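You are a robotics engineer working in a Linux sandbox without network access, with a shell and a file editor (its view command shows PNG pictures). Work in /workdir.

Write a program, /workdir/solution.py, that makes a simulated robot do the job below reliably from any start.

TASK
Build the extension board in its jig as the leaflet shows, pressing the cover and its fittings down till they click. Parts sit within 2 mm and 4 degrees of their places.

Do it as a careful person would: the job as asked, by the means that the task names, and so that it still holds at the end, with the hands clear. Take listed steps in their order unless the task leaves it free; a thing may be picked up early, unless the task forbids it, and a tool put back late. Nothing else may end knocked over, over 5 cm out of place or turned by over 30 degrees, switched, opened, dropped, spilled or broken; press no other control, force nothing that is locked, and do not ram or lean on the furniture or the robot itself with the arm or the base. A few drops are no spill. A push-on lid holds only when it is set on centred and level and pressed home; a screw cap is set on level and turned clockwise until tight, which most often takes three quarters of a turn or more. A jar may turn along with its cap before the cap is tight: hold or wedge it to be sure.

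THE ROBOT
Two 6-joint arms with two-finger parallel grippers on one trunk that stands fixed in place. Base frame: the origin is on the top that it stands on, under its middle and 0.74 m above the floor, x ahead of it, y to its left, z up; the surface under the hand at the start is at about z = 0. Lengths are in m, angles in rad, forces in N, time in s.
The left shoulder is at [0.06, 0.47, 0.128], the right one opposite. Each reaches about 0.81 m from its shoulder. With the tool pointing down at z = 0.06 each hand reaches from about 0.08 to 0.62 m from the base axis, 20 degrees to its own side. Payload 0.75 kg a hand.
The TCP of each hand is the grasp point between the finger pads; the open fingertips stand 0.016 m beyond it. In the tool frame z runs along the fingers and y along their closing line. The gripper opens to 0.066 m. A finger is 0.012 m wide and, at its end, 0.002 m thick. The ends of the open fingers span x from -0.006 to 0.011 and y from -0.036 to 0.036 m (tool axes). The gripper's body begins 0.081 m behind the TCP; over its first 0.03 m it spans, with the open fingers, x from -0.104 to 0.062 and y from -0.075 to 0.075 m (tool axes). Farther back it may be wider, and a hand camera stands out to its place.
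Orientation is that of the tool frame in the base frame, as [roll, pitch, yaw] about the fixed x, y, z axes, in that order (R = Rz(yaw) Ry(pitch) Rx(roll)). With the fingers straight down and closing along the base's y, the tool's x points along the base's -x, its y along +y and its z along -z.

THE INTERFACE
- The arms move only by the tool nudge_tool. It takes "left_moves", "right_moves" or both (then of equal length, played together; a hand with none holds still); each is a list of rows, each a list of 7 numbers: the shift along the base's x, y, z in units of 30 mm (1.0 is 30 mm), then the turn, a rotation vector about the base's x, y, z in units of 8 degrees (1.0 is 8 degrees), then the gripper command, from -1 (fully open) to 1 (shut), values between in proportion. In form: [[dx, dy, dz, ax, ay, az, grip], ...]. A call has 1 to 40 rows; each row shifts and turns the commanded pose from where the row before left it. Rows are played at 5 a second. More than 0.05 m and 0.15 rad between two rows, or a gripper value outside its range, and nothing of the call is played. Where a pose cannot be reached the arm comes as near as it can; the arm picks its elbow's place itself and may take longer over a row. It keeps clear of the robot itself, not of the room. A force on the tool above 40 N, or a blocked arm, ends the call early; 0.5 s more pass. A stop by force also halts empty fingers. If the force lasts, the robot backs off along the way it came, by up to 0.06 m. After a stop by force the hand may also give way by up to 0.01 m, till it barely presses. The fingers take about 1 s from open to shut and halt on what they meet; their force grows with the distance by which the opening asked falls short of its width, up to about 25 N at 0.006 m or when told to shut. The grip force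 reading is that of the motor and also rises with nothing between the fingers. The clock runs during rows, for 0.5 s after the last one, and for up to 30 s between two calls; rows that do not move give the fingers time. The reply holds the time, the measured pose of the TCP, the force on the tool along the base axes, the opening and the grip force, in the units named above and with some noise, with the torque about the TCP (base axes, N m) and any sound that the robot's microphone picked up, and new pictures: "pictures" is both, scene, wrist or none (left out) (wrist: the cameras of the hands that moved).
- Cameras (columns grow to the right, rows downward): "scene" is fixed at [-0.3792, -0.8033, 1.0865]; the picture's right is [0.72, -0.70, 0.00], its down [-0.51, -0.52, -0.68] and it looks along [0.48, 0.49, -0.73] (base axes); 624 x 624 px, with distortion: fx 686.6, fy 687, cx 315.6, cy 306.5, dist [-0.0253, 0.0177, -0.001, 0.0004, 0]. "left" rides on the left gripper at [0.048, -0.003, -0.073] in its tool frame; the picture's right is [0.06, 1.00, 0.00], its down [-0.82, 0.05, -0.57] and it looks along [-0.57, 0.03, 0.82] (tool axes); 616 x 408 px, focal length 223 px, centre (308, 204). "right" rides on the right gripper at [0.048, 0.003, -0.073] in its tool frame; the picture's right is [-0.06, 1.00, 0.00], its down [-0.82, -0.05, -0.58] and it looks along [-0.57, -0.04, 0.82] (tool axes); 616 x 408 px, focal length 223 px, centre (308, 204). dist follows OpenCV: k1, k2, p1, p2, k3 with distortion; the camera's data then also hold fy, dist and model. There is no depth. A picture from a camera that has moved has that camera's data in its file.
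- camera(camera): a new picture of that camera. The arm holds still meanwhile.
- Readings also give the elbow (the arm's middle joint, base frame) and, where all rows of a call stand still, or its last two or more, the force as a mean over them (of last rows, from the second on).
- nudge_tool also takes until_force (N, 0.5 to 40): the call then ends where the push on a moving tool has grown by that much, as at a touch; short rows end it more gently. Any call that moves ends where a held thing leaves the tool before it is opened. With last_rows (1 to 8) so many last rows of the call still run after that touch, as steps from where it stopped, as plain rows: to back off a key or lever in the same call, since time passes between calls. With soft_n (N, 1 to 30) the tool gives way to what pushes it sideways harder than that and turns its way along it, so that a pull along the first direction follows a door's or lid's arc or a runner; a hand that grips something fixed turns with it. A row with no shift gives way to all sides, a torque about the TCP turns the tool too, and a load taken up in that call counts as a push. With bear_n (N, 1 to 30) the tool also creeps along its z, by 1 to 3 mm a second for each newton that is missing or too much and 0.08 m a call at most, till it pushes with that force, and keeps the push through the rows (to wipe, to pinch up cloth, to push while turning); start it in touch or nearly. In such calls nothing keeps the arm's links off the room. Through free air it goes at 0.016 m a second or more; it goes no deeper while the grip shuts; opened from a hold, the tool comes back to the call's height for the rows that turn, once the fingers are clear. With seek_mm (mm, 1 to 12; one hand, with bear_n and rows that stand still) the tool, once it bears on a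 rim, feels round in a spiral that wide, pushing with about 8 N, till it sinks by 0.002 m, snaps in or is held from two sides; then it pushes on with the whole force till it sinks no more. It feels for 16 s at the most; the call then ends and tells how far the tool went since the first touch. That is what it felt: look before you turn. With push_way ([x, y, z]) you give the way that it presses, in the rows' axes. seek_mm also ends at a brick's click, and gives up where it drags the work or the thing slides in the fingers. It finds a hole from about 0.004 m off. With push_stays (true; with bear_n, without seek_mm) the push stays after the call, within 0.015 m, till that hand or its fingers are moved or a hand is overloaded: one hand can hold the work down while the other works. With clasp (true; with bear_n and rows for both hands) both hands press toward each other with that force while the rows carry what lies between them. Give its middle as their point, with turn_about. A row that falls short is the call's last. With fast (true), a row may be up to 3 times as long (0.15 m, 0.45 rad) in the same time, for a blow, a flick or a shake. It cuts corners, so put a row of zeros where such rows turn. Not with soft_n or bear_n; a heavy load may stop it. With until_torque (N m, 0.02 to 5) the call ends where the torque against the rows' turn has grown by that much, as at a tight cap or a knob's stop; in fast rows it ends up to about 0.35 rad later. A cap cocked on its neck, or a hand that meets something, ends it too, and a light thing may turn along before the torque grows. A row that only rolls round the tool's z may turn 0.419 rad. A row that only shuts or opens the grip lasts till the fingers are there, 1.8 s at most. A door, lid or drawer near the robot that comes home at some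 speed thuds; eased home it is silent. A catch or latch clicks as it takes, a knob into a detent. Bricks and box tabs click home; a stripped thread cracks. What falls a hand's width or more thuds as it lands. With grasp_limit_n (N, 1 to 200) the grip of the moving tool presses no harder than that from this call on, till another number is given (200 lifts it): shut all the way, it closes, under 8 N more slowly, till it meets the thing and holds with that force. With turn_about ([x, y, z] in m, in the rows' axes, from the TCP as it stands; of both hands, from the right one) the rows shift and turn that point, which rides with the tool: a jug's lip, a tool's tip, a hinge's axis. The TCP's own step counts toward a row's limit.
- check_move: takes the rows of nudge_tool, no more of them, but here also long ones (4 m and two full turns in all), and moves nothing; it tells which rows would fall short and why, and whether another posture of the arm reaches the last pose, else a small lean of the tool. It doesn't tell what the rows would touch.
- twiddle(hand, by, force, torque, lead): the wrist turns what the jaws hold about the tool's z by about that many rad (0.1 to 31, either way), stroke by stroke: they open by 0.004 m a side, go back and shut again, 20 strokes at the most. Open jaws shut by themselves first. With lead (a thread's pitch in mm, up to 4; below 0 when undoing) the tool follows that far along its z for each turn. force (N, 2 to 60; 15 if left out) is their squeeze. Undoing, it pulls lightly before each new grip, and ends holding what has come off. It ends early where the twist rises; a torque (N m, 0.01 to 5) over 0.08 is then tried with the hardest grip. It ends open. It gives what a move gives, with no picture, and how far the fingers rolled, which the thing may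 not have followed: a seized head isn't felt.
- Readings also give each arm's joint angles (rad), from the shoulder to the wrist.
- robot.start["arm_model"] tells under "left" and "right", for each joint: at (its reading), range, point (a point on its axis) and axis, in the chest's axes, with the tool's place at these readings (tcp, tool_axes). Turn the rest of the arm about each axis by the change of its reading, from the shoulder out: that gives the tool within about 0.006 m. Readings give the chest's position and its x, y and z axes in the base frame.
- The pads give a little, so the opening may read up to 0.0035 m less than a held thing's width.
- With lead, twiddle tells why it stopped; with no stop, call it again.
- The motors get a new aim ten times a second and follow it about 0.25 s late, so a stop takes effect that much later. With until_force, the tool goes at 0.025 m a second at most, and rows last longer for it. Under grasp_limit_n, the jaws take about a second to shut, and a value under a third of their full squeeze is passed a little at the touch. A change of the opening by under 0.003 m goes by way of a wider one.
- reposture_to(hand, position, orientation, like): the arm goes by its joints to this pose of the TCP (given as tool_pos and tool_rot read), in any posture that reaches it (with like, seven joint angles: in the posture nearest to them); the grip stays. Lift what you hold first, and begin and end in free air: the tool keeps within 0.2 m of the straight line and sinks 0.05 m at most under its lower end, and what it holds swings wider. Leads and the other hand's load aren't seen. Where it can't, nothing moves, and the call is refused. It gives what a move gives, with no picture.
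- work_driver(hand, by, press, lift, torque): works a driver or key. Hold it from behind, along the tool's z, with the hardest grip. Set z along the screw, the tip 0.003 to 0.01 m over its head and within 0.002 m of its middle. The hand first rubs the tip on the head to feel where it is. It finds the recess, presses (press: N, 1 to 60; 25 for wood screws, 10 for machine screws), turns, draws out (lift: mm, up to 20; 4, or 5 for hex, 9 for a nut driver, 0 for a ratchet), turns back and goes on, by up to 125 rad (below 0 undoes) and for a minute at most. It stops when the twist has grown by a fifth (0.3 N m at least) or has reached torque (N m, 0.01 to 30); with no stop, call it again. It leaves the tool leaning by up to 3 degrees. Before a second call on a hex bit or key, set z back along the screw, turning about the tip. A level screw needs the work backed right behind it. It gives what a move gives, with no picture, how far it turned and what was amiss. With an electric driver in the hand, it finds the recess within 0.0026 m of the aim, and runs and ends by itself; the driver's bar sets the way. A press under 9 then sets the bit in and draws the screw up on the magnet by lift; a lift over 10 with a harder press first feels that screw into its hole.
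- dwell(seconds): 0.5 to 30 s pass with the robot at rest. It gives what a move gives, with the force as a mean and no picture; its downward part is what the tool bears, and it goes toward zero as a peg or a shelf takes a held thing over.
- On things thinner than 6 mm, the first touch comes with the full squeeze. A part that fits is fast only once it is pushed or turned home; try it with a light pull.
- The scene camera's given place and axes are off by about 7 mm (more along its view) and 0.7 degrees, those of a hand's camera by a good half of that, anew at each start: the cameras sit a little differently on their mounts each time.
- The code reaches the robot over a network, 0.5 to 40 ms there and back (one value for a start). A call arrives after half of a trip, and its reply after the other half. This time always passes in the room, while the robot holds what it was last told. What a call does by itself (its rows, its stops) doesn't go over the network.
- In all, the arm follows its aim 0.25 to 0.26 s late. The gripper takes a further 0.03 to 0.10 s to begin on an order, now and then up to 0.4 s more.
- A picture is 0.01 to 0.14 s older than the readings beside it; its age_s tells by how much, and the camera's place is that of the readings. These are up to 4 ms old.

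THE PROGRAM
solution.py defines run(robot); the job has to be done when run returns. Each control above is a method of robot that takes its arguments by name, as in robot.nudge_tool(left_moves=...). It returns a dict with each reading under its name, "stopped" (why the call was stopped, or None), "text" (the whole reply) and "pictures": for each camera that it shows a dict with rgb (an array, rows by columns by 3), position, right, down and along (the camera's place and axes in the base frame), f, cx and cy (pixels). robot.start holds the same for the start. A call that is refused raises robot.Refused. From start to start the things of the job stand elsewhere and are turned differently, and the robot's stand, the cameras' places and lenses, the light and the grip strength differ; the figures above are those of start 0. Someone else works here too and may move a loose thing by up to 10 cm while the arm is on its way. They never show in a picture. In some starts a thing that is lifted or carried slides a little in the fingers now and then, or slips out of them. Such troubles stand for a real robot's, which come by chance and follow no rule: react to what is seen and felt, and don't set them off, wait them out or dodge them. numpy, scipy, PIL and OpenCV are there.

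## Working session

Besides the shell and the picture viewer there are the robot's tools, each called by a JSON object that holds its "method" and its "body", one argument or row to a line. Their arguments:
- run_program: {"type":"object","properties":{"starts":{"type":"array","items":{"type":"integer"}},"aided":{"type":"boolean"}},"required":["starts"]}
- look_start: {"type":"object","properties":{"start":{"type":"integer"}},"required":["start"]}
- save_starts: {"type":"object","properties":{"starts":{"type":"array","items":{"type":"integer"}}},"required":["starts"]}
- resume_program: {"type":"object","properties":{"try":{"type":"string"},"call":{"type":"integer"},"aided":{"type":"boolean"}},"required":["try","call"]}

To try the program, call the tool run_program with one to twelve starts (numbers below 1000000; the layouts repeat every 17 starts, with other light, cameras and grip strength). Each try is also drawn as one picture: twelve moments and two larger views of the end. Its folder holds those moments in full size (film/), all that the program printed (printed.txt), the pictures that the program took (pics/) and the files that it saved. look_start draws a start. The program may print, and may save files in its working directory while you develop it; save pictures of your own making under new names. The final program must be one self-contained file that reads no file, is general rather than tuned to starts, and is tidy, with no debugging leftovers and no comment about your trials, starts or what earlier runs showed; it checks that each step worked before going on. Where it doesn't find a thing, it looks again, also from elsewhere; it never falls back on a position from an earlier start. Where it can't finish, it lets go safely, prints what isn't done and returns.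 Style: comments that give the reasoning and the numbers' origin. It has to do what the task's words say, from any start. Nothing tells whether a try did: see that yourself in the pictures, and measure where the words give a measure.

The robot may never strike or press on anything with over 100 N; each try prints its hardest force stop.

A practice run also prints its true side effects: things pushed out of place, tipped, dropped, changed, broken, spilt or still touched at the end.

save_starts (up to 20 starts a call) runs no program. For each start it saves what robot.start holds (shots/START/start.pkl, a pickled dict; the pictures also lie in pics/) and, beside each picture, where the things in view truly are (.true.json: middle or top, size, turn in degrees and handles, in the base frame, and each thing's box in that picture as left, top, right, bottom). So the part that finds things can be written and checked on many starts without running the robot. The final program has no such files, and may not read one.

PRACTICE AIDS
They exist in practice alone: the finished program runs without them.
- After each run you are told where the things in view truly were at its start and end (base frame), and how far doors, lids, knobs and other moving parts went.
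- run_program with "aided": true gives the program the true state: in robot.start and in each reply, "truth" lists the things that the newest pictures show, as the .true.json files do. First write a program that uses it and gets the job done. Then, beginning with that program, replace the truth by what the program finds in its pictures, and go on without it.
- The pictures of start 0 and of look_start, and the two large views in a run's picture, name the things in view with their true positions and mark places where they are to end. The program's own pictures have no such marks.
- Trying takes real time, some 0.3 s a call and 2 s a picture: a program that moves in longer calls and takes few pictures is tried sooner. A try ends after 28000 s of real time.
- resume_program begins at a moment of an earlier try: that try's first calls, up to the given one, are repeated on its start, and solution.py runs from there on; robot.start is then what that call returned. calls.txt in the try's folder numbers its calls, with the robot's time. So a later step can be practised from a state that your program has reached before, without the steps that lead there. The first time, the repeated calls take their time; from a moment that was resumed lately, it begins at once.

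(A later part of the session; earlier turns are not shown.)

{"method": "run_program", "body": {
  "starts": [510,511,512,513,514,515,516],
  "aided": false
}}

```text
start 510: the program ran to its end; ended at 878 s after 351 calls; force stops 0; side effects: none; picture: runs/068_start510/film.png
truly, at the start (base frame, m): white lower shell middle [0.281, 0.282, 0.011], turned -90.0 degrees; red contact strip middle [0.29, -0.361, 0.017], turned -87.0 degrees; green contact strip middle [0.323, -0.359, 0.017], turned -87.0 degrees; black contact strip middle [0.214, -0.405, 0.012], turned -87.0 degrees; terminal block middle [0.113, 0.043, 0.01], turned 57.0 degrees; blue cover middle [0.371, -0.031, 0.014], turned 99.0 degrees; socket insert middle [0.413, -0.527, 0.01], turned 1.0 degrees; socket insert middle [0.033, -0.188, 0.01], turned 9.0 degrees; socket insert middle [0.436, -0.344, 0.01], turned -104.0 degrees; socket insert middle [0.568, -0.358, 0.01], turned -127.0 degrees; switch module middle [0.214, 0.3, 0.011], turned -31.0 degrees; fuse holder middle [0.408, 0.237, 0.011], turned 43.0 degrees; pilot lens middle [0.401, 0.491, 0.01], turned -99.0 degrees; strip stand middle [0.29, -0.361, 0.006], turned -87.0 degrees; leaflet middle [0.565, -0.043, 0.133], turned -90.0 degrees; small parts stand middle [0.355, 0.345, 0.007], turned -90.0 degrees
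truly, at the end (base frame, m): white lower shell middle [0.251, -0.023, 0.021], turned -90.0 degrees; blue cover middle [0.251, -0.024, 0.036], turned -90.0 degrees; socket insert middle [0.251, -0.031, 0.049], turned -90.0 degrees; socket insert middle [0.251, -0.077, 0.049], turned -90.0 degrees; socket insert middle [0.251, -0.123, 0.049], turned -90.0 degrees; socket insert middle [0.251, 0.015, 0.049], turned -90.0 degrees; switch module middle [0.251, 0.055, 0.051], turned -90.0 degrees; fuse holder middle [0.237, 0.085, 0.052], turned 113.0 degrees; pilot lens middle [0.264, 0.085, 0.051], turned -58.0 degrees; strip stand middle [0.287, -0.361, 0.006], turned -87.0 degrees; small parts stand middle [0.355, 0.345, 0.007], turned -90.0 degrees; white tray middle [0.185, 0.87, 0.013], turned -90.0 degrees

start 511: the program ran to its end; ended at 872 s after 358 calls; force stops 0; side effects: none; picture: runs/068_start511/film.png
truly, at the start (base frame, m): white lower shell middle [0.228, 0.229, 0.011], turned -116.0 degrees; red contact strip middle [0.316, -0.316, 0.017], turned -89.0 degrees; green contact strip middle [0.393, -0.354, 0.012], turned 93.0 degrees; black contact strip middle [0.497, -0.498, 0.012], turned 150.0 degrees; terminal block middle [0.292, 0.477, 0.01], turned 24.0 degrees; blue cover middle [0.392, -0.065, 0.014], turned -92.0 degrees; socket insert middle [0.131, -0.222, 0.01], turned -117.0 degrees; socket insert middle [0.451, -0.305, 0.01], turned -19.0 degrees; socket insert middle [0.565, -0.265, 0.01], turned 15.0 degrees; socket insert middle [0.517, -0.398, 0.01], turned -16.0 degrees; switch module middle [0.484, 0.473, 0.011], turned -37.0 degrees; fuse holder middle [0.361, 0.17, 0.011], turned 16.0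 degrees; pilot lens middle [0.484, 0.428, 0.01], turned -2.0 degrees; leaflet middle [0.569, 0.009, 0.133], turned -92.0 degrees; strip stand middle [0.316, -0.316, 0.006], turned -89.0 degrees; small parts stand middle [0.405, 0.345, 0.007], turned -90.0 degrees
truly, at the end (base frame, m): white lower shell middle [0.3, -0.023, 0.021], turned -90.0 degrees; blue cover middle [0.3, -0.024, 0.036], turned -90.0 degrees; socket insert middle [0.3, -0.123, 0.049], turned -90.0 degrees; socket insert middle [0.3, -0.077, 0.049], turned -90.0 degrees; socket insert middle [0.299, 0.015, 0.049], turned -90.0 degrees; socket insert middle [0.3, -0.031, 0.049], turned -90.0 degrees; switch module middle [0.3, 0.055, 0.05], turned -89.0 degrees; fuse holder middle [0.286, 0.084, 0.052], turned 95.0 degrees; pilot lens middle [0.313, 0.085, 0.051], turned -44.0 degrees; strip stand middle [0.315, -0.316, 0.006], turned -89.0 degrees; small parts stand middle [0.405, 0.345, 0.007], turned -90.0 degrees

start 512: the program ran to its end; ended at 882 s after 365 calls; force stops 0; side effects: none; picture: runs/068_start512/film.png
truly, at the start (base frame, m): white lower shell middle [0.222, 0.299, 0.011], turned -101.0 degrees; red contact strip middle [0.371, -0.49, 0.012], turned -21.0 degrees; green contact strip middle [0.363, -0.275, 0.017], turned -90.0 degrees; black contact strip middle [0.085, -0.266, 0.012], turned 75.0 degrees; terminal block middle [0.201, 0.082, 0.01], turned 115.0 degrees; blue cover middle [0.435, -0.025, 0.014], turned -96.0 degrees; socket insert middle [0.094, -0.072, 0.01], turned 169.0 degrees; socket insert middle [0.425, -0.224, 0.01], turned 89.0 degrees; socket insert middle [0.61, -0.306, 0.01], turned 98.0 degrees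; socket insert middle [0.555, -0.24, 0.01], turned -107.0 degrees; switch module middle [0.512, 0.389, 0.011], turned 26.0 degrees; fuse holder middle [0.365, 0.176, 0.011], turned 136.0 degrees; pilot lens middle [0.343, 0.264, 0.01], turned 51.0 degrees; strip stand middle [0.33, -0.275, 0.006], turned -90.0 degrees; small parts stand middle [0.405, 0.395, 0.007], turned -90.0 degrees; leaflet middle [0.617, 0.042, 0.133], turned -89.0 degrees
truly, at the end (base frame, m): white lower shell middle [0.3, 0.026, 0.021], turned -90.0 degrees; blue cover middle [0.3, 0.025, 0.036], turned -90.0 degrees; socket insert middle [0.3, -0.074, 0.049], turned -90.0 degrees; socket insert middle [0.3, -0.028, 0.049], turned -90.0 degrees; socket insert middle [0.3, 0.064, 0.049], turned -90.0 degrees; socket insert middle [0.3, 0.018, 0.049], turned -90.0 degrees; switch module middle [0.3, 0.104, 0.051], turned -90.0 degrees; fuse holder middle [0.286, 0.133, 0.052], turned -65.0 degrees; pilot lens middle [0.313, 0.134, 0.051], turned 139.0 degrees; small parts stand middle [0.405, 0.395, 0.007], turned -90.0 degrees; strip stand middle [0.329, -0.275, 0.006], turned -90.0 degrees
Setback: the socket is not where it was.

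start 513: the program ran to its end; ended at 854 s after 355 calls; force stops 0; side effects: none; picture: runs/068_start513/film.png
truly, at the start (base frame, m): white lower shell middle [0.333, 0.354, 0.011], turned -88.0 degrees; red contact strip middle [0.33, -0.275, 0.017], turned -90.0 degrees; green contact strip middle [0.363, -0.275, 0.017], turned -90.0 degrees; black contact strip middle [0.129, -0.244, 0.012], turned 106.0 degrees; terminal block middle [0.127, 0.169, 0.01], turned 163.0 degrees; blue cover middle [0.411, -0.019, 0.014], turned 96.0 degrees; socket insert middle [0.588, -0.245, 0.01], turned -81.0 degrees; socket insert middle [0.323, -0.439, 0.01], turned 41.0 degrees; socket insert middle [0.361, -0.522, 0.01], turned 166.0 degrees; socket insert middle [0.583, -0.335, 0.01], turned 47.0 degrees; switch module middle [0.401, 0.23, 0.011], turned 166.0 degrees; fuse holder middle [0.173, 0.264, 0.011], turned -30.0 degrees; pilot lens middle [0.408, 0.328, 0.01], turned 3.0 degrees; strip stand middle [0.33, -0.275, 0.006], turned -90.0 degrees; leaflet middle [0.621, 0.138, 0.133], turned -90.0 degrees; small parts stand middle [0.405, 0.395, 0.007], turned -90.0 degrees
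truly, at the end (base frame, m): white lower shell middle [0.3, 0.026, 0.021], turned -90.0 degrees; blue cover middle [0.3, 0.025, 0.036], turned -90.0 degrees; socket insert middle [0.3, 0.064, 0.049], turned -90.0 degrees; socket insert middle [0.3, -0.028, 0.049], turned -90.0 degrees; socket insert middle [0.3, -0.074, 0.049], turned -90.0 degrees; socket insert middle [0.3, 0.018, 0.049], turned -90.0 degrees; switch module middle [0.301, 0.104, 0.05], turned -90.0 degrees; fuse holder middle [0.287, 0.134, 0.052], turned -7.0 degrees; pilot lens middle [0.314, 0.134, 0.051], turned 143.0 degrees; small parts stand middle [0.405, 0.395, 0.007], turned -90.0 degrees; strip stand middle [0.329, -0.275, 0.006], turned -90.0 degrees

start 514: the program ran to its end; ended at 874 s after 339 calls; force stops 0; side effects: none; picture: runs/068_start514/film.png
truly, at the start (base frame, m): white lower shell middle [0.155, 0.265, 0.011], turned -115.0 degrees; red contact strip middle [0.168, -0.335, 0.012], turned -130.0 degrees; green contact strip middle [0.303, -0.547, 0.012], turned -174.0 degrees; black contact strip middle [0.473, -0.174, 0.012], turned 98.0 degrees; terminal block middle [0.288, 0.138, 0.01], turned 163.0 degrees; blue cover middle [0.407, -0.067, 0.014], turned -92.0 degrees; socket insert middle [0.178, -0.13, 0.01], turned 94.0 degrees; socket insert middle [0.521, -0.36, 0.01], turned 37.0 degrees; socket insert middle [0.471, -0.579, 0.01], turned -73.0 degrees; socket insert middle [0.601, -0.423, 0.01], turned -172.0 degrees; switch module middle [0.477, 0.327, 0.011], turned -57.0 degrees; fuse holder middle [0.337, 0.171, 0.011], turned 70.0 degrees; pilot lens middle [0.237, -0.012, 0.01], turned 112.0 degrees; strip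 stand middle [0.33, -0.375, 0.006], turned -90.0 degrees; leaflet middle [0.613, -0.038, 0.133], turned -92.0 degrees; small parts stand middle [0.405, 0.295, 0.007], turned -90.0 degrees
truly, at the end (base frame, m): white lower shell middle [0.3, -0.073, 0.021], turned -90.0 degrees; blue cover middle [0.3, -0.075, 0.036], turned -90.0 degrees; socket insert middle [0.3, -0.128, 0.049], turned -90.0 degrees; socket insert middle [0.3, -0.082, 0.049], turned -90.0 degrees; socket insert middle [0.3, -0.174, 0.049], turned -90.0 degrees; socket insert middle [0.3, -0.036, 0.049], turned -90.0 degrees; switch module middle [0.301, 0.004, 0.05], turned -90.0 degrees; fuse holder middle [0.287, 0.034, 0.052], turned 19.0 degrees; pilot lens middle [0.314, 0.034, 0.051], turned 176.0 degrees; strip stand middle [0.33, -0.375, 0.006], turned -90.0 degrees; small parts stand middle [0.405, 0.295, 0.007], turned -90.0 degrees; white tray middle [0.235, 0.82, 0.013], turned -90.0 degrees

start 515: the program ran to its end; ended at 944 s after 372 calls; force stops 0; side effects: none; picture: runs/068_start515/film.png
truly, at the start (base frame, m): white lower shell middle [0.331, 0.301, 0.011], turned -93.0 degrees; red contact strip middle [0.134, -0.303, 0.012], turned 90.0 degrees; green contact strip middle [0.363, -0.375, 0.017], turned -90.0 degrees; black contact strip middle [0.421, -0.517, 0.012], turned 180.0 degrees; terminal block middle [0.519, 0.222, 0.01], turned -2.0 degrees; blue cover middle [0.429, -0.076, 0.014], turned 86.0 degrees; socket insert middle [0.545, -0.38, 0.01], turned 5.0 degrees; socket insert middle [0.434, -0.278, 0.01], turned -86.0 degrees; socket insert middle [0.451, -0.382, 0.01], turned 62.0 degrees; socket insert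 middle [0.506, -0.564, 0.01], turned -86.0 degrees; switch module middle [0.199, 0.234, 0.011], turned -130.0 degrees; fuse holder middle [0.207, 0.136, 0.011], turned -52.0 degrees; pilot lens middle [0.524, 0.336, 0.01], turned -61.0 degrees; strip stand middle [0.33, -0.375, 0.006], turned -90.0 degrees; leaflet middle [0.601, -0.04, 0.133], turned -87.0 degrees; small parts stand middle [0.405, 0.295, 0.007], turned -90.0 degrees
truly, at the end (base frame, m): white lower shell middle [0.3, -0.074, 0.021], turned -90.0 degrees; blue cover middle [0.3, -0.075, 0.036], turned -90.0 degrees; socket insert middle [0.3, -0.036, 0.049], turned -90.0 degrees; socket insert middle [0.3, -0.174, 0.049], turned -90.0 degrees; socket insert middle [0.3, -0.128, 0.049], turned -90.0 degrees; socket insert middle [0.3, -0.082, 0.049], turned -90.0 degrees; switch module middle [0.301, 0.004, 0.051], turned -90.0 degrees; fuse holder middle [0.287, 0.034, 0.052], turned 166.0 degrees; pilot lens middle [0.314, 0.034, 0.051], turned -110.0 degrees; strip stand middle [0.328, -0.375, 0.006], turned -90.0 degrees; small parts stand middle [0.405, 0.295, 0.007], turned -90.0 degrees; white tray middle [0.235, 0.82, 0.013], turned -90.0 degrees

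start 516: the program ran to its end; ended at 923 s after 385 calls; force stops 0; side effects: none; picture: runs/068_start516/film.png
truly, at the start (base frame, m): white lower shell middle [0.332, 0.338, 0.011], turned -91.0 degrees; red contact strip middle [0.355, -0.279, 0.017], turned -95.0 degrees; green contact strip middle [0.119, -0.193, 0.012], turned 57.0 degrees; black contact strip middle [0.322, -0.276, 0.017], turned -95.0 degrees; terminal block middle [0.299, 0.513, 0.01], turned -97.0 degrees; blue cover middle [0.401, 0.027, 0.014], turned -89.0 degrees; socket insert middle [0.112, -0.022, 0.01], turned -98.0 degrees; socket insert middle [0.27, -0.466, 0.01], turned -129.0 degrees; socket insert middle [0.458, -0.297, 0.01], turned 32.0 degrees; socket insert middle [0.549, -0.304, 0.01], turned 90.0 degrees; switch module middle [0.404, 0.311, 0.011], turned -89.0 degrees; fuse holder middle [0.397, 0.237, 0.011], turned 52.0 degrees; pilot lens middle [0.118, 0.178, 0.01], turned -113.0 degrees; strip stand middle [0.355, -0.279, 0.006], turned -95.0 degrees; leaflet middle [0.586, 0.007, 0.133], turned -96.0 degrees; small parts stand middle [0.405, 0.395, 0.007], turned -90.0 degrees
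truly, at the end (base frame, m): white lower shell middle [0.3, 0.027, 0.021], turned -90.0 degrees; blue cover middle [0.3, 0.026, 0.036], turned -90.0 degrees; socket insert middle [0.3, 0.065, 0.049], turned -90.0 degrees; socket insert middle [0.299, -0.027, 0.049], turned -90.0 degrees; socket insert middle [0.3, 0.019, 0.049], turned -90.0 degrees; socket insert middle [0.299, -0.073, 0.049], turned -90.0 degrees; switch module middle [0.3, 0.105, 0.051], turned -90.0 degrees; fuse holder middle [0.286, 0.135, 0.052], turned 139.0 degrees; pilot lens middle [0.313, 0.135, 0.051], turned 21.0 degrees; small parts stand middle [0.405, 0.395, 0.007], turned -90.0 degrees; strip stand middle [0.353, -0.279, 0.006], turned -95.0 degrees
Setback: the right arm was stopped in row 6 (right hand): the held thing left the tool; the commanded pose is now the measured one.
```

```bash
cd /workdir && cmp solution.py old/final_068.py && echo same && ls runs | tail -5 && wc -l solution.py
```

```text
same
068_start512
068_start513
068_start514
068_start515
068_start516
2395 solution.py
```

{"method": "run_program", "body": {
  "starts": [517,518,519,520,521]
}}

```text
start 517: the program ran to its end; ended at 899 s after 387 calls; force stops 0; side effects: none; picture: runs/069_start517/film.png
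truly, at the start (base frame, m): white lower shell middle [0.207, 0.357, 0.011], turned -86.0 degrees; red contact strip middle [0.23, -0.275, 0.017], turned -90.0 degrees; green contact strip middle [0.336, -0.507, 0.012], turned 171.0 degrees; black contact strip middle [0.115, -0.191, 0.012], turned -162.0 degrees; terminal block middle [0.093, 0.352, 0.01], turned -64.0 degrees; blue cover middle [0.303, 0.077, 0.014], turned -84.0 degrees; socket insert middle [0.528, -0.289, 0.01], turned 16.0 degrees; socket insert middle [0.056, -0.321, 0.01], turned -70.0 degrees; socket insert middle [0.32, -0.111, 0.01], turned 174.0 degrees; socket insert middle [0.268, -0.414, 0.01], turned -95.0 degrees; switch module middle [0.398, 0.431, 0.011], turned 64.0 degrees; fuse holder middle [0.372, 0.257, 0.011], turned 136.0 degrees; pilot lens middle [0.119, 0.173, 0.01], turned 45.0 degrees; leaflet middle [0.512, 0.025, 0.133], turned -88.0 degrees; strip stand middle [0.23, -0.275, 0.006], turned -90.0 degrees; small parts stand middle [0.305, 0.395, 0.007], turned -90.0 degrees
truly, at the end (base frame, m): white lower shell middle [0.2, 0.027, 0.021], turned -90.0 degrees; blue cover middle [0.2, 0.025, 0.036], turned -90.0 degrees; socket insert middle [0.2, 0.064, 0.049], turned -90.0 degrees; socket insert middle [0.2, -0.074, 0.049], turned -90.0 degrees; socket insert middle [0.2, -0.028, 0.049], turned -90.0 degrees; socket insert middle [0.2, 0.018, 0.049], turned -90.0 degrees; switch module middle [0.2, 0.104, 0.05], turned -90.0 degrees; fuse holder middle [0.186, 0.134, 0.052], turned -16.0 degrees; pilot lens middle [0.213, 0.134, 0.051], turned -15.0 degrees; small parts stand middle [0.305, 0.395, 0.007], turned -90.0 degrees; strip stand middle [0.23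, -0.276, 0.006], turned -90.0 degrees
Setback: the socket had to be put down and taken another way.

start 518: the program ran to its end; ended at 938 s after 399 calls; force stops 0; side effects: none; picture: runs/069_start518/film.png
truly, at the start (base frame, m): white lower shell middle [0.306, 0.23, 0.011], turned 179.0 degrees; red contact strip middle [0.48, -0.431, 0.012], turned 91.0 degrees; green contact strip middle [0.404, -0.262, 0.017], turned -107.0 degrees; black contact strip middle [0.341, -0.243, 0.017], turned -107.0 degrees; terminal block middle [0.217, 0.093, 0.01], turned 30.0 degrees; blue cover middle [0.431, 0.009, 0.014], turned -77.0 degrees; socket insert middle [0.211, -0.203, 0.01], turned -65.0 degrees; socket insert middle [0.519, -0.273, 0.01], turned 114.0 degrees; socket insert middle [0.557, -0.367, 0.01], turned 20.0 degrees; socket insert middle [0.385, -0.408, 0.01], turned 90.0 degrees; switch module middle [0.262, 0.309, 0.011], turned -108.0 degrees; fuse holder middle [0.346, 0.433, 0.011], turned 167.0 degrees; pilot lens middle [0.539, 0.363, 0.01], turned -148.0 degrees; strip stand middle [0.373, -0.252, 0.006], turned -107.0 degrees; leaflet middle [0.622, 0.022, 0.133], turned -90.0 degrees; small parts stand middle [0.405, 0.395, 0.007], turned -90.0 degrees
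truly, at the end (base frame, m): white lower shell middle [0.3, 0.027, 0.021], turned -90.0 degrees; blue cover middle [0.3, 0.025, 0.036], turned -90.0 degrees; socket insert middle [0.301, -0.028, 0.049], turned -90.0 degrees; socket insert middle [0.3, 0.018, 0.049], turned -90.0 degrees; socket insert middle [0.3, 0.064, 0.049], turned -90.0 degrees; socket insert middle [0.301, -0.074, 0.049], turned -90.0 degrees; switch module middle [0.3, 0.104, 0.05], turned -90.0 degrees; fuse holder middle [0.286, 0.134, 0.052], turned -41.0 degrees; pilot lens middle [0.313, 0.135, 0.051], turned 51.0 degrees; small parts stand middle [0.405, 0.395, 0.007], turned -90.0 degrees; strip stand middle [0.371, -0.252, 0.006], turned -107.0 degrees

start 519: the program ran to its end; ended at 826 s after 354 calls; force stops 0; side effects: none; picture: runs/069_start519/film.png
truly, at the start (base frame, m): white lower shell middle [0.222, 0.357, 0.011], turned 83.0 degrees; red contact strip middle [0.454, -0.388, 0.012], turned -66.0 degrees; green contact strip middle [0.044, -0.313, 0.012], turned -110.0 degrees; black contact strip middle [0.2, -0.279, 0.017], turned -89.0 degrees; terminal block middle [0.112, 0.066, 0.01], turned -21.0 degrees; blue cover middle [0.325, 0.022, 0.014], turned 93.0 degrees; socket insert middle [0.104, -0.024, 0.01], turned 165.0 degrees; socket insert middle [0.42, -0.245, 0.01], turned 159.0 degrees; socket insert middle [0.364, -0.378, 0.01], turned 78.0 degrees; socket insert middle [0.207, -0.445, 0.01], turned 154.0 degrees; switch module middle [0.352, 0.284, 0.011], turned 169.0 degrees; fuse holder middle [0.313, 0.184, 0.011], turned -114.0 degrees; pilot lens middle [0.425, 0.266, 0.01], turned -70.0 degrees; leaflet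 middle [0.499, 0.025, 0.133], turned -90.0 degrees; strip stand middle [0.233, -0.278, 0.006], turned -89.0 degrees; small parts stand middle [0.305, 0.395, 0.007], turned -90.0 degrees
truly, at the end (base frame, m): white lower shell middle [0.2, 0.027, 0.021], turned -90.0 degrees; blue cover middle [0.2, 0.025, 0.036], turned -90.0 degrees; socket insert middle [0.201, -0.028, 0.049], turned -90.0 degrees; socket insert middle [0.2, 0.018, 0.049], turned -90.0 degrees; socket insert middle [0.201, -0.074, 0.049], turned -90.0 degrees; socket insert middle [0.2, 0.064, 0.049], turned -90.0 degrees; switch module middle [0.201, 0.104, 0.05], turned -90.0 degrees; fuse holder middle [0.187, 0.134, 0.052], turned 97.0 degrees; pilot lens middle [0.214, 0.134, 0.051], turned 74.0 degrees; small parts stand middle [0.305, 0.395, 0.007], turned -90.0 degrees; strip stand middle [0.232, -0.278, 0.006], turned -89.0 degrees

start 520: the program ran to its end; ended at 840 s after 351 calls; force stops 0; side effects: none; picture: runs/069_start520/film.png
truly, at the start (base frame, m): white lower shell middle [0.29, 0.367, 0.011], turned -66.0 degrees; red contact strip middle [0.336, -0.256, 0.017], turned -86.0 degrees; green contact strip middle [0.62, -0.306, 0.012], turned 35.0 degrees; black contact strip middle [0.303, -0.258, 0.017], turned -86.0 degrees; terminal block middle [0.426, 0.292, 0.01], turned 8.0 degrees; blue cover middle [0.398, 0.006, 0.014], turned -93.0 degrees; socket insert middle [0.112, -0.317, 0.01], turned 99.0 degrees; socket insert middle [0.111, -0.073, 0.01], turned 115.0 degrees; socket insert middle [0.445, -0.359, 0.01], turned -94.0 degrees; socket insert middle [0.359, -0.436, 0.01], turned 163.0 degrees; switch module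 middle [0.389, 0.172, 0.011], turned -150.0 degrees; fuse holder middle [0.471, 0.306, 0.011], turned 42.0 degrees; pilot lens middle [0.561, 0.452, 0.01], turned -117.0 degrees; strip stand middle [0.336, -0.256, 0.006], turned -86.0 degrees; leaflet middle [0.61, 0.077, 0.133], turned -88.0 degrees; small parts stand middle [0.405, 0.395, 0.007], turned -90.0 degrees
truly, at the end (base frame, m): white lower shell middle [0.3, 0.027, 0.021], turned -90.0 degrees; blue cover middle [0.3, 0.025, 0.036], turned -90.0 degrees; socket insert middle [0.301, -0.028, 0.049], turned -90.0 degrees; socket insert middle [0.3, 0.018, 0.049], turned -90.0 degrees; socket insert middle [0.301, -0.074, 0.049], turned -90.0 degrees; socket insert middle [0.3, 0.064, 0.049], turned -90.0 degrees; switch module middle [0.3, 0.105, 0.05], turned -90.0 degrees; fuse holder middle [0.286, 0.134, 0.052], turned 151.0 degrees; pilot lens middle [0.313, 0.135, 0.051], turned 175.0 degrees; small parts stand middle [0.405, 0.395, 0.007], turned -90.0 degrees; strip stand middle [0.335, -0.256, 0.006], turned -86.0 degrees

start 521: the program ran to its end; ended at 912 s after 369 calls; force stops 0; side effects: none; picture: runs/069_start521/film.png
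truly, at the start (base frame, m): white lower shell middle [0.191, 0.308, 0.011], turned 78.0 degrees; red contact strip middle [0.118, -0.22, 0.012], turned -116.0 degrees; green contact strip middle [0.473, -0.145, 0.012], turned -86.0 degrees; black contact strip middle [0.43, -0.346, 0.012], turned 110.0 degrees; terminal block middle [0.383, 0.266, 0.01], turned 173.0 degrees; blue cover middle [0.405, 0.053, 0.014], turned -92.0 degrees; socket insert middle [0.208, -0.005, 0.01], turned -99.0 degrees; socket insert middle [0.207, -0.2, 0.01], turned 84.0 degrees; socket insert middle [0.327, -0.511, 0.01], turned 96.0 degrees; socket insert middle [0.524, -0.363, 0.01], turned -90.0 degrees; switch module middle [0.137, 0.038, 0.011], turned 108.0 degrees; fuse holder middle [0.397, 0.468, 0.011], turned 28.0 degrees; pilot lens middle [0.48, 0.124, 0.01], turned 8.0 degrees; strip stand middle [0.33, -0.325, 0.006], turned -90.0 degrees; leaflet middle [0.614, -0.067, 0.133], turned -88.0 degrees; small parts stand middle [0.405, 0.345, 0.007], turned -90.0 degrees
truly, at the end (base frame, m): white lower shell middle [0.3, -0.023, 0.021], turned -90.0 degrees; blue cover middle [0.3, -0.025, 0.036], turned -90.0 degrees; socket insert middle [0.3, -0.032, 0.049], turned -90.0 degrees; socket insert middle [0.3, 0.014, 0.049], turned -90.0 degrees; socket insert middle [0.3, -0.124, 0.049], turned -90.0 degrees; socket insert middle [0.3, -0.078, 0.049], turned -90.0 degrees; switch module middle [0.301, 0.054, 0.05], turned -91.0 degrees; fuse holder middle [0.287, 0.084, 0.052], turned -178.0 degrees; pilot lens middle [0.314, 0.084, 0.051], turned -108.0 degrees; strip stand middle [0.33, -0.325, 0.006], turned -90.0 degrees; small parts stand middle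 [0.405, 0.345, 0.007], turned -90.0 degrees
Setback: the socket is not where it was.
```

{"method": "run_program", "body": {
  "starts": [522,523,524,525,526]
}}

```text
start 522: the program ran to its end; ended at 783 s after 332 calls; force stops 0; side effects: none; picture: runs/070_start522/film.png
truly, at the start (base frame, m): white lower shell middle [0.185, 0.228, 0.011], turned 122.0 degrees; red contact strip middle [0.609, -0.439, 0.012], turned -72.0 degrees; green contact strip middle [0.363, -0.375, 0.017], turned -90.0 degrees; black contact strip middle [0.132, -0.231, 0.012], turned 21.0 degrees; terminal block middle [0.374, 0.387, 0.01], turned -129.0 degrees; blue cover middle [0.396, -0.058, 0.014], turned -85.0 degrees; socket insert middle [0.426, -0.277, 0.01], turned -109.0 degrees; socket insert middle [0.487, -0.374, 0.01], turned -105.0 degrees; socket insert middle [0.5, -0.502, 0.01], turned -115.0 degrees; socket insert middle [0.31, -0.535, 0.01], turned 19.0 degrees; switch module middle [0.472, 0.144, 0.011], turned -135.0 degrees; fuse holder middle [0.417, 0.102, 0.011], turned -105.0 degrees; pilot lens middle [0.374, 0.155, 0.01], turned 171.0 degrees; strip stand middle [0.33, -0.375, 0.006], turned -90.0 degrees; leaflet middle [0.614, -0.08, 0.133], turned -88.0 degrees; small parts stand middle [0.405, 0.295, 0.007], turned -90.0 degrees
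truly, at the end (base frame, m): white lower shell middle [0.3, -0.074, 0.021], turned -90.0 degrees; blue cover middle [0.3, -0.075, 0.036], turned -90.0 degrees; socket insert middle [0.3, -0.174, 0.049], turned -90.0 degrees; socket insert middle [0.3, -0.128, 0.049], turned -90.0 degrees; socket insert middle [0.3, -0.082, 0.049], turned -90.0 degrees; socket insert middle [0.3, -0.036, 0.049], turned -90.0 degrees; switch module middle [0.301, 0.004, 0.05], turned -90.0 degrees; fuse holder middle [0.287, 0.034, 0.052], turned -134.0 degrees; pilot lens middle [0.314, 0.034, 0.051], turned 167.0 degrees; strip stand middle [0.33, -0.375, 0.006], turned -90.0 degrees; small parts stand middle [0.405, 0.295, 0.007], turned -90.0 degrees; white tray middle [0.235, 0.82, 0.013], turned -90.0 degrees

start 523: the program ran to its end; ended at 903 s after 372 calls; force stops 0; side effects: none; picture: runs/070_start523/film.png
truly, at the start (base frame, m): white lower shell middle [0.306, 0.361, 0.011], turned -85.0 degrees; red contact strip middle [0.347, -0.258, 0.017], turned -91.0 degrees; green contact strip middle [0.38, -0.259, 0.017], turned -91.0 degrees; black contact strip middle [0.511, -0.314, 0.012], turned -83.0 degrees; terminal block middle [0.114, 0.283, 0.01], turned 24.0 degrees; blue cover middle [0.413, 0.042, 0.014], turned 99.0 degrees; socket insert middle [0.106, -0.294, 0.01], turned 104.0 degrees; socket insert middle [0.144, -0.121, 0.01], turned 175.0 degrees; socket insert middle [0.36, -0.458, 0.01], turned -172.0 degrees; socket insert middle [0.186, -0.206, 0.01], turned 150.0 degrees; switch module middle [0.161, 0.323, 0.011], turned 155.0 degrees; fuse holder middle [0.38, 0.47, 0.011], turned -70.0 degrees; pilot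 lens middle [0.593, 0.331, 0.01], turned 34.0 degrees; strip stand middle [0.347, -0.258, 0.006], turned -91.0 degrees; leaflet middle [0.58, 0.025, 0.133], turned -91.0 degrees; small parts stand middle [0.405, 0.395, 0.007], turned -90.0 degrees
truly, at the end (base frame, m): white lower shell middle [0.3, 0.027, 0.021], turned -90.0 degrees; blue cover middle [0.3, 0.025, 0.036], turned -90.0 degrees; socket insert middle [0.3, 0.018, 0.049], turned -90.0 degrees; socket insert middle [0.299, -0.074, 0.049], turned -90.0 degrees; socket insert middle [0.3, 0.064, 0.049], turned -90.0 degrees; socket insert middle [0.3, -0.028, 0.049], turned -90.0 degrees; switch module middle [0.301, 0.104, 0.05], turned -90.0 degrees; fuse holder middle [0.287, 0.135, 0.052], turned -62.0 degrees; pilot lens middle [0.314, 0.134, 0.051], turned -43.0 degrees; small parts stand middle [0.405, 0.395, 0.007], turned -90.0 degrees; strip stand middle [0.346, -0.258, 0.006], turned -91.0 degrees

start 524: the program ran to its end; ended at 959 s after 388 calls; force stops 0; side effects: none; picture: runs/070_start524/film.png
truly, at the start (base frame, m): white lower shell middle [0.231, 0.391, 0.011], turned -77.0 degrees; red contact strip middle [0.423, -0.228, 0.012], turned -91.0 degrees; green contact strip middle [0.519, -0.47, 0.012], turned -102.0 degrees; black contact strip middle [0.166, -0.315, 0.012], turned 73.0 degrees; terminal block middle [0.434, 0.305, 0.01], turned 178.0 degrees; blue cover middle [0.404, 0.024, 0.014], turned -87.0 degrees; socket insert middle [0.226, 0.023, 0.01], turned -173.0 degrees; socket insert middle [0.135, -0.075, 0.01], turned 120.0 degrees; socket insert middle [0.355, -0.484, 0.01], turned -17.0 degrees; socket insert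 middle [0.607, -0.269, 0.01], turned -31.0 degrees; switch module middle [0.181, 0.131, 0.011], turned -66.0 degrees; fuse holder middle [0.353, 0.482, 0.011], turned -171.0 degrees; pilot lens middle [0.161, 0.216, 0.01], turned -111.0 degrees; strip stand middle [0.33, -0.275, 0.006], turned -90.0 degrees; leaflet middle [0.586, 0.117, 0.133], turned -88.0 degrees; small parts stand middle [0.405, 0.395, 0.007], turned -90.0 degrees
truly, at the end (base frame, m): white lower shell middle [0.3, 0.027, 0.021], turned -90.0 degrees; blue cover middle [0.3, 0.026, 0.036], turned -90.0 degrees; socket insert middle [0.3, -0.027, 0.049], turned -90.0 degrees; socket insert middle [0.3, -0.073, 0.049], turned -90.0 degrees; socket insert middle [0.3, 0.019, 0.049], turned -90.0 degrees; socket insert middle [0.301, 0.065, 0.049], turned -91.0 degrees; switch module middle [0.301, 0.105, 0.05], turned -90.0 degrees; fuse holder middle [0.287, 0.135, 0.052], turned 145.0 degrees; pilot lens middle [0.314, 0.134, 0.051], turned 17.0 degrees; strip stand middle [0.33, -0.275, 0.006], turned -90.0 degrees
Setback: the left arm was stopped in row 14 (left hand): the held thing left the tool; the commanded pose is now the measured one.

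start 525: the program ran to its end; ended at 936 s after 393 calls; force stops 0; side effects: none; picture: runs/070_start525/film.png
truly, at the start (base frame, m): white lower shell middle [0.154, 0.092, 0.011], turned 79.0 degrees; red contact strip middle [0.28, -0.325, 0.017], turned -90.0 degrees; green contact strip middle [0.137, -0.314, 0.012], turned -136.0 degrees; black contact strip middle [0.412, -0.52, 0.012], turned -156.0 degrees; terminal block middle [0.409, 0.161, 0.01], turned 70.0 degrees; blue cover middle [0.378, -0.008, 0.014], turned -80.0 degrees; socket insert middle [0.379, -0.259, 0.01], turned -89.0 degrees; socket insert middle [0.455, -0.338, 0.01], turned -148.0 degrees; socket insert middle [0.282, -0.474, 0.01], turned 109.0 degrees; socket insert middle [0.547, -0.379, 0.01], turned -2.0 degrees; switch module middle [0.323, 0.488, 0.011], turned -160.0 degrees; fuse holder middle [0.349, 0.153, 0.011], turned -163.0 degrees; pilot lens middle [0.075, 0.316, 0.01], turned -32.0 degrees; strip stand middle [0.28, -0.325, 0.006], turned -90.0 degrees; leaflet middle [0.557, -0.03, 0.133], turned -87.0 degrees; small parts stand middle [0.355, 0.345, 0.007], turned -90.0 degrees
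truly, at the end (base frame, m): white lower shell middle [0.25, -0.023, 0.021], turned -90.0 degrees; blue cover middle [0.25, -0.024, 0.036], turned -90.0 degrees; socket insert middle [0.251, -0.123, 0.049], turned -90.0 degrees; socket insert middle [0.251, -0.077, 0.049], turned -90.0 degrees; socket insert middle [0.25, -0.031, 0.049], turned -90.0 degrees; socket insert middle [0.25, 0.015, 0.049], turned -90.0 degrees; switch module middle [0.251, 0.055, 0.05], turned -90.0 degrees; fuse holder middle [0.237, 0.085, 0.052], turned -74.0 degrees; pilot lens middle [0.264, 0.085, 0.051], turned -69.0 degrees; small parts stand middle [0.355, 0.345, 0.007], turned -90.0 degrees; strip stand middle [0.278, -0.325, 0.006], turned -90.0 degrees

start 526: the program ran to its end; ended at 931 s after 397 calls; force stops 0; side effects: none; picture: runs/070_start526/film.png
truly, at the start (base frame, m): white lower shell middle [0.338, 0.358, 0.011], turned -91.0 degrees; red contact strip middle [0.339, -0.282, 0.017], turned -72.0 degrees; green contact strip middle [0.37, -0.271, 0.017], turned -72.0 degrees; black contact strip middle [0.308, -0.292, 0.017], turned -72.0 degrees; terminal block middle [0.592, 0.355, 0.01], turned 106.0 degrees; blue cover middle [0.446, 0.001, 0.014], turned -92.0 degrees; socket insert middle [0.145, -0.107, 0.01], turned -130.0 degrees; socket insert middle [0.553, -0.195, 0.01], turned -11.0 degrees; socket insert middle [0.606, -0.401, 0.01], turned 34.0 degrees; socket insert middle [0.284, -0.452, 0.01], turned 39.0 degrees; switch module middle [0.456, 0.347, 0.011], turned 27.0 degrees; fuse holder middle [0.383, 0.192, 0.011], turned 7.0 degrees; pilot lens middle [0.148, 0.242, 0.01], turned 136.0 degrees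; strip stand middle [0.339, -0.282, 0.006], turned -72.0 degrees; leaflet middle [0.605, 0.097, 0.133], turned -89.0 degrees; small parts stand middle [0.405, 0.395, 0.007], turned -90.0 degrees
truly, at the end (base frame, m): white lower shell middle [0.3, 0.027, 0.021], turned -90.0 degrees; blue cover middle [0.3, 0.025, 0.036], turned -90.0 degrees; socket insert middle [0.3, -0.074, 0.049], turned -90.0 degrees; socket insert middle [0.3, 0.064, 0.049], turned -90.0 degrees; socket insert middle [0.3, 0.018, 0.049], turned -90.0 degrees; socket insert middle [0.3, -0.028, 0.049], turned -90.0 degrees; switch module middle [0.301, 0.104, 0.05], turned -90.0 degrees; fuse holder middle [0.287, 0.134, 0.052], turned -46.0 degrees; pilot lens middle [0.314, 0.134, 0.051], turned -105.0 degrees; small parts stand middle [0.405, 0.395, 0.007], turned -90.0 degrees; strip stand middle [0.336, -0.282, 0.006], turned -72.0 degrees
```

```bash
cd /workdir && ls runs/070_start524 && head -5 runs/070_start524/calls.txt | cut -c1-250 && grep -n -i "left the tool" runs/070_start524/calls.txt runs/068_start516/calls.txt | cut -c1-300; ls old | tail -20; ls *.py
```

```text
calls.txt
film
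film.png
pics
printed.txt
solution.py
1 2.2 s nudge_tool
2 3.7 s nudge_tool
3 5.3 s nudge_tool
4 11.8 s nudge_tool
5 14.0 s nudge_tool
final_060.py
final_064.py
final_068.py
src1
src10
src11
src12
src13
src14
src15
src16
src17
src2
src3
src4
src5
src6
src7
src8
src9
b1.py
b2.py
b3.py
b4.py
build.py
bundle.py
c1.py
cl.py
crop.py
cs.py
d1.py
d2.py
d3.py
d4.py
d5.py
data.py
dev.py
e1.py
e28.py
e29.py
e30.py
e31.py
e32.py
e33.py
e34.py
e35.py
e36.py
e40.py
e41.py
e42.py
ed.py
endt.py
f1.py
f2.py
fin.py
g1.py
g2.py
g3.py
g4.py
hr.py
hr2.py
hs.py
hs2.py
hts.py
j1.py
j2.py
j3.py
k1.py
k2.py
k3.py
k4.py
kin0.py
l1.py
lay.py
lf1.py
lf2.py
lg.py
lifts.py
m1.py
m2.py
m3.py
mkset.py
mont.py
p1.py
pm.py
q1.py
q2.py
q3.py
q4.py
qs.py
r_gl.py
r_small.py
r_strip.py
refine.py
rock.py
rock2.py
rp.py
rs.py
rv.py
rw.py
s1.py
sg.py
sg2.py
sheet2.py
side.py
sl.py
sn.py
solution.py
st1.py
sw2.py
sw3.py
sw4.py
sw5.py
sw6.py
t1.py
t2.py
t3.py
tb.py
tb2.py
tb3.py
tl.py
vis.py
w1.py
w2.py
x1.py
x10.py
x11.py
x12.py
x13.py
x2.py
x3.py
x4.py
x5.py
x5r.py
x6.py
x6r.py
x7.py
x8.py
x9.py
y1.py
y2.py
y3.py
z1.py
z10.py
z11.py
z12.py
z13.py
z14.py
z15.py
z16.py
z17.py
z18.py
z19.py
z2.py
z20.py
z21.py
z22.py
z23.py
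z24.py
z25.py
z26.py
z27.py
z28.py
z29.py
z3.py
z30.py
z31.py
z32.py
z33.py
z34.py
z4.py
z5.py
z6.py
z7.py
z8.py
z9.py
zz1.py
zz2.py
zz3.py
zz4.py
zz5.py
zz6.py
zz7.py
```

View /workdir/runs/070_start524/film.png

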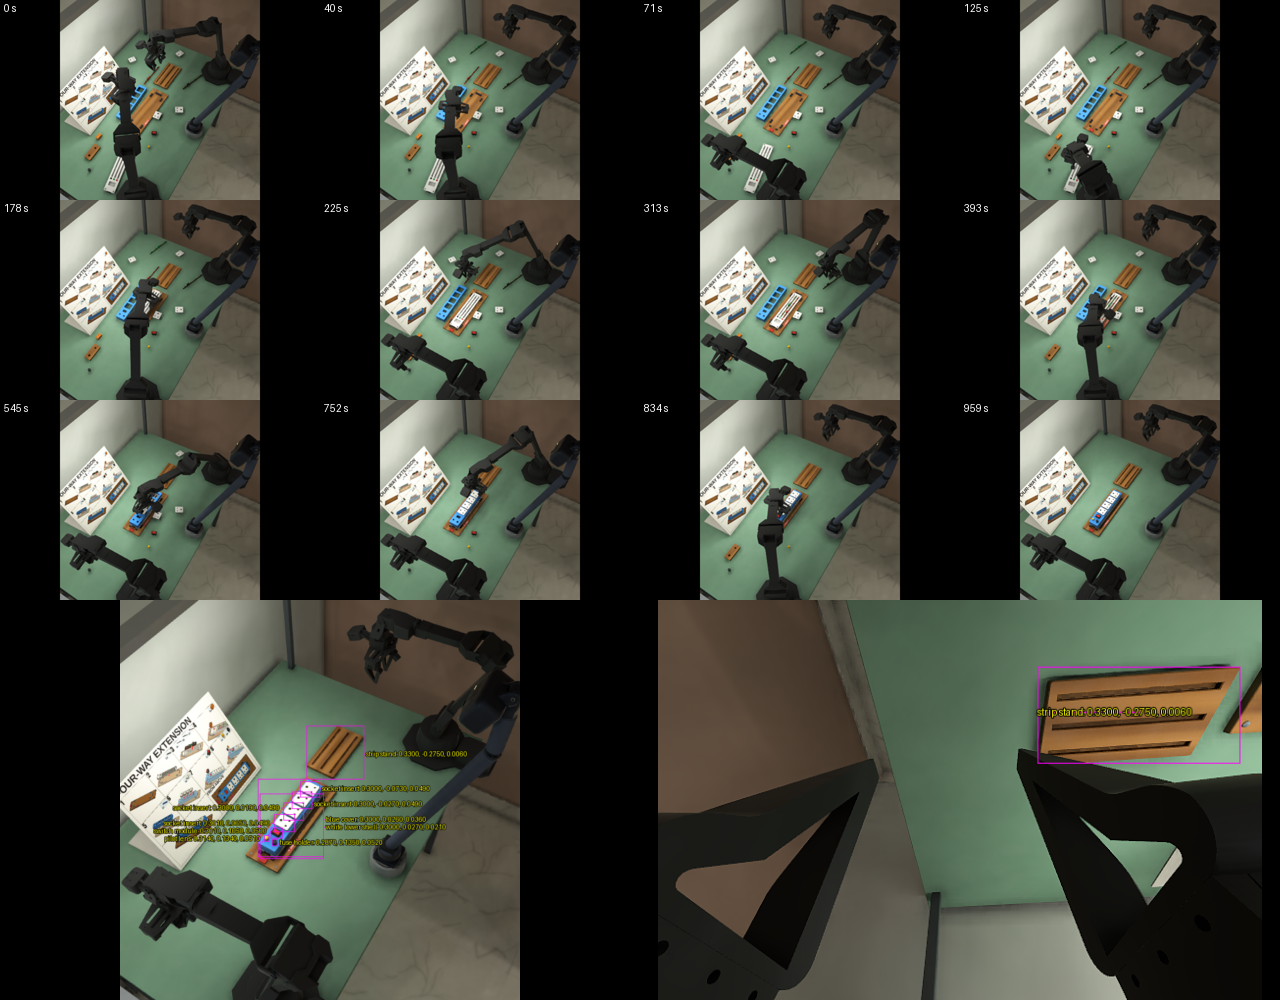

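```bash
cd /workdir && cat sheet2.py && ls runs/070_start524/pics | grep png | wc -l && ls runs/070_start524/pics | grep png | tr '\n' ' ' && cat runs/070_start524/printed.txt && tail -3 runs/070_start524/calls.txt
```

```text
"""sheet2.py RUN FROM TO OUT [cols] [w]: contact sheet of a run's pictures"""
import sys,glob,os,cv2,numpy as np
run,a,b,out=sys.argv[1],int(sys.argv[2]),int(sys.argv[3]),sys.argv[4]
cols=int(sys.argv[5]) if len(sys.argv)>5 else 6; w=int(sys.argv[6]) if len(sys.argv)>6 else 260
fs=[f for f in sorted(glob.glob(f'runs/{run}/pics/*.png')) if a<=int(os.path.basename(f)[:3])<=b]
h=w*408//616; T=[]
for f in fs:
    im=cv2.resize(cv2.imread(f),(w,h),interpolation=cv2.INTER_AREA); cv2.putText(im,os.path.basename(f)[:5],(3,14),0,.5,(0,255,255),1); T.append(im)
while len(T)%cols: T.append(np.zeros_like(T[0]))
cv2.imwrite(out,np.vstack([np.hstack(T[i:i+cols]) for i in range(0,len(T),cols)]))
112
000_left.png 000_right.png 000_scene.png 001_left.png 002_left.png 003_left.png 005_left.png 007_right.png 008_right.png 009_right.png 011_right.png 016_left.png 017_left.png 020_right.png 022_right.png 023_right.png 025_right.png 029_left.png 030_left.png 032_left.png 033_left.png 035_left.png 038_right.png 041_left.png 043_left.png 055_left.png 056_left.png 061_left.png 063_left.png 064_left.png 074_left.png 075_left.png 077_left.png 092_left.png 095_right.png 096_right.png 102_right.png 103_right.png 104_right.png 113_right.png 115_right.png 116_right.png 122_right.png 125_right.png 126_right.png 138_right.png 139_right.png 141_right.png 147_right.png 148_right.png 150_right.png 158_right.png 161_left.png 162_left.png 168_left.png 170_left.png 171_left.png 183_left.png 184_left.png 185_left.png 186_left.png 187_left.png 188_left.png 189_left.png 197_left.png 198_left.png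 199_left.png 213_left.png 226_right.png 227_right.png 233_right.png 235_right.png 236_right.png 253_right.png 262_right.png 263_right.png 272_right.png 273_right.png 274_right.png 285_right.png 293_right.png 294_right.png 299_right.png 301_right.png 302_right.png 308_right.png 318_right.png 320_right.png 325_right.png 326_right.png 327_right.png 338_right.png 346_right.png 348_left.png 349_left.png 356_left.png 357_left.png 358_left.png 368_left.png 369_left.png 380_left.png 381_left.png 388_left.png 389_left.png 390_left.png 402_left.png 410_left.png 411_left.png 418_left.png 419_left.png 420_left.png 431_left.png Setback: the left arm was stopped in row 14 (left hand): the held thing left the tool; the commanded pose is now the measured one.
386 953.1 s nudge_tool
387 954.6 s nudge_tool
388 959.1 s nudge_tool
```

```bash
cd /workdir && export OMP_NUM_THREADS=1 && python sheet2.py 070_start524 29 92 /tmp/a.png 5 260 && python sheet2.py 070_start524 158 215 /tmp/b.png 5 260 && python sheet2.py 070_start524 346 431 /tmp/c.png 5 260
```

```text
(no output)
```

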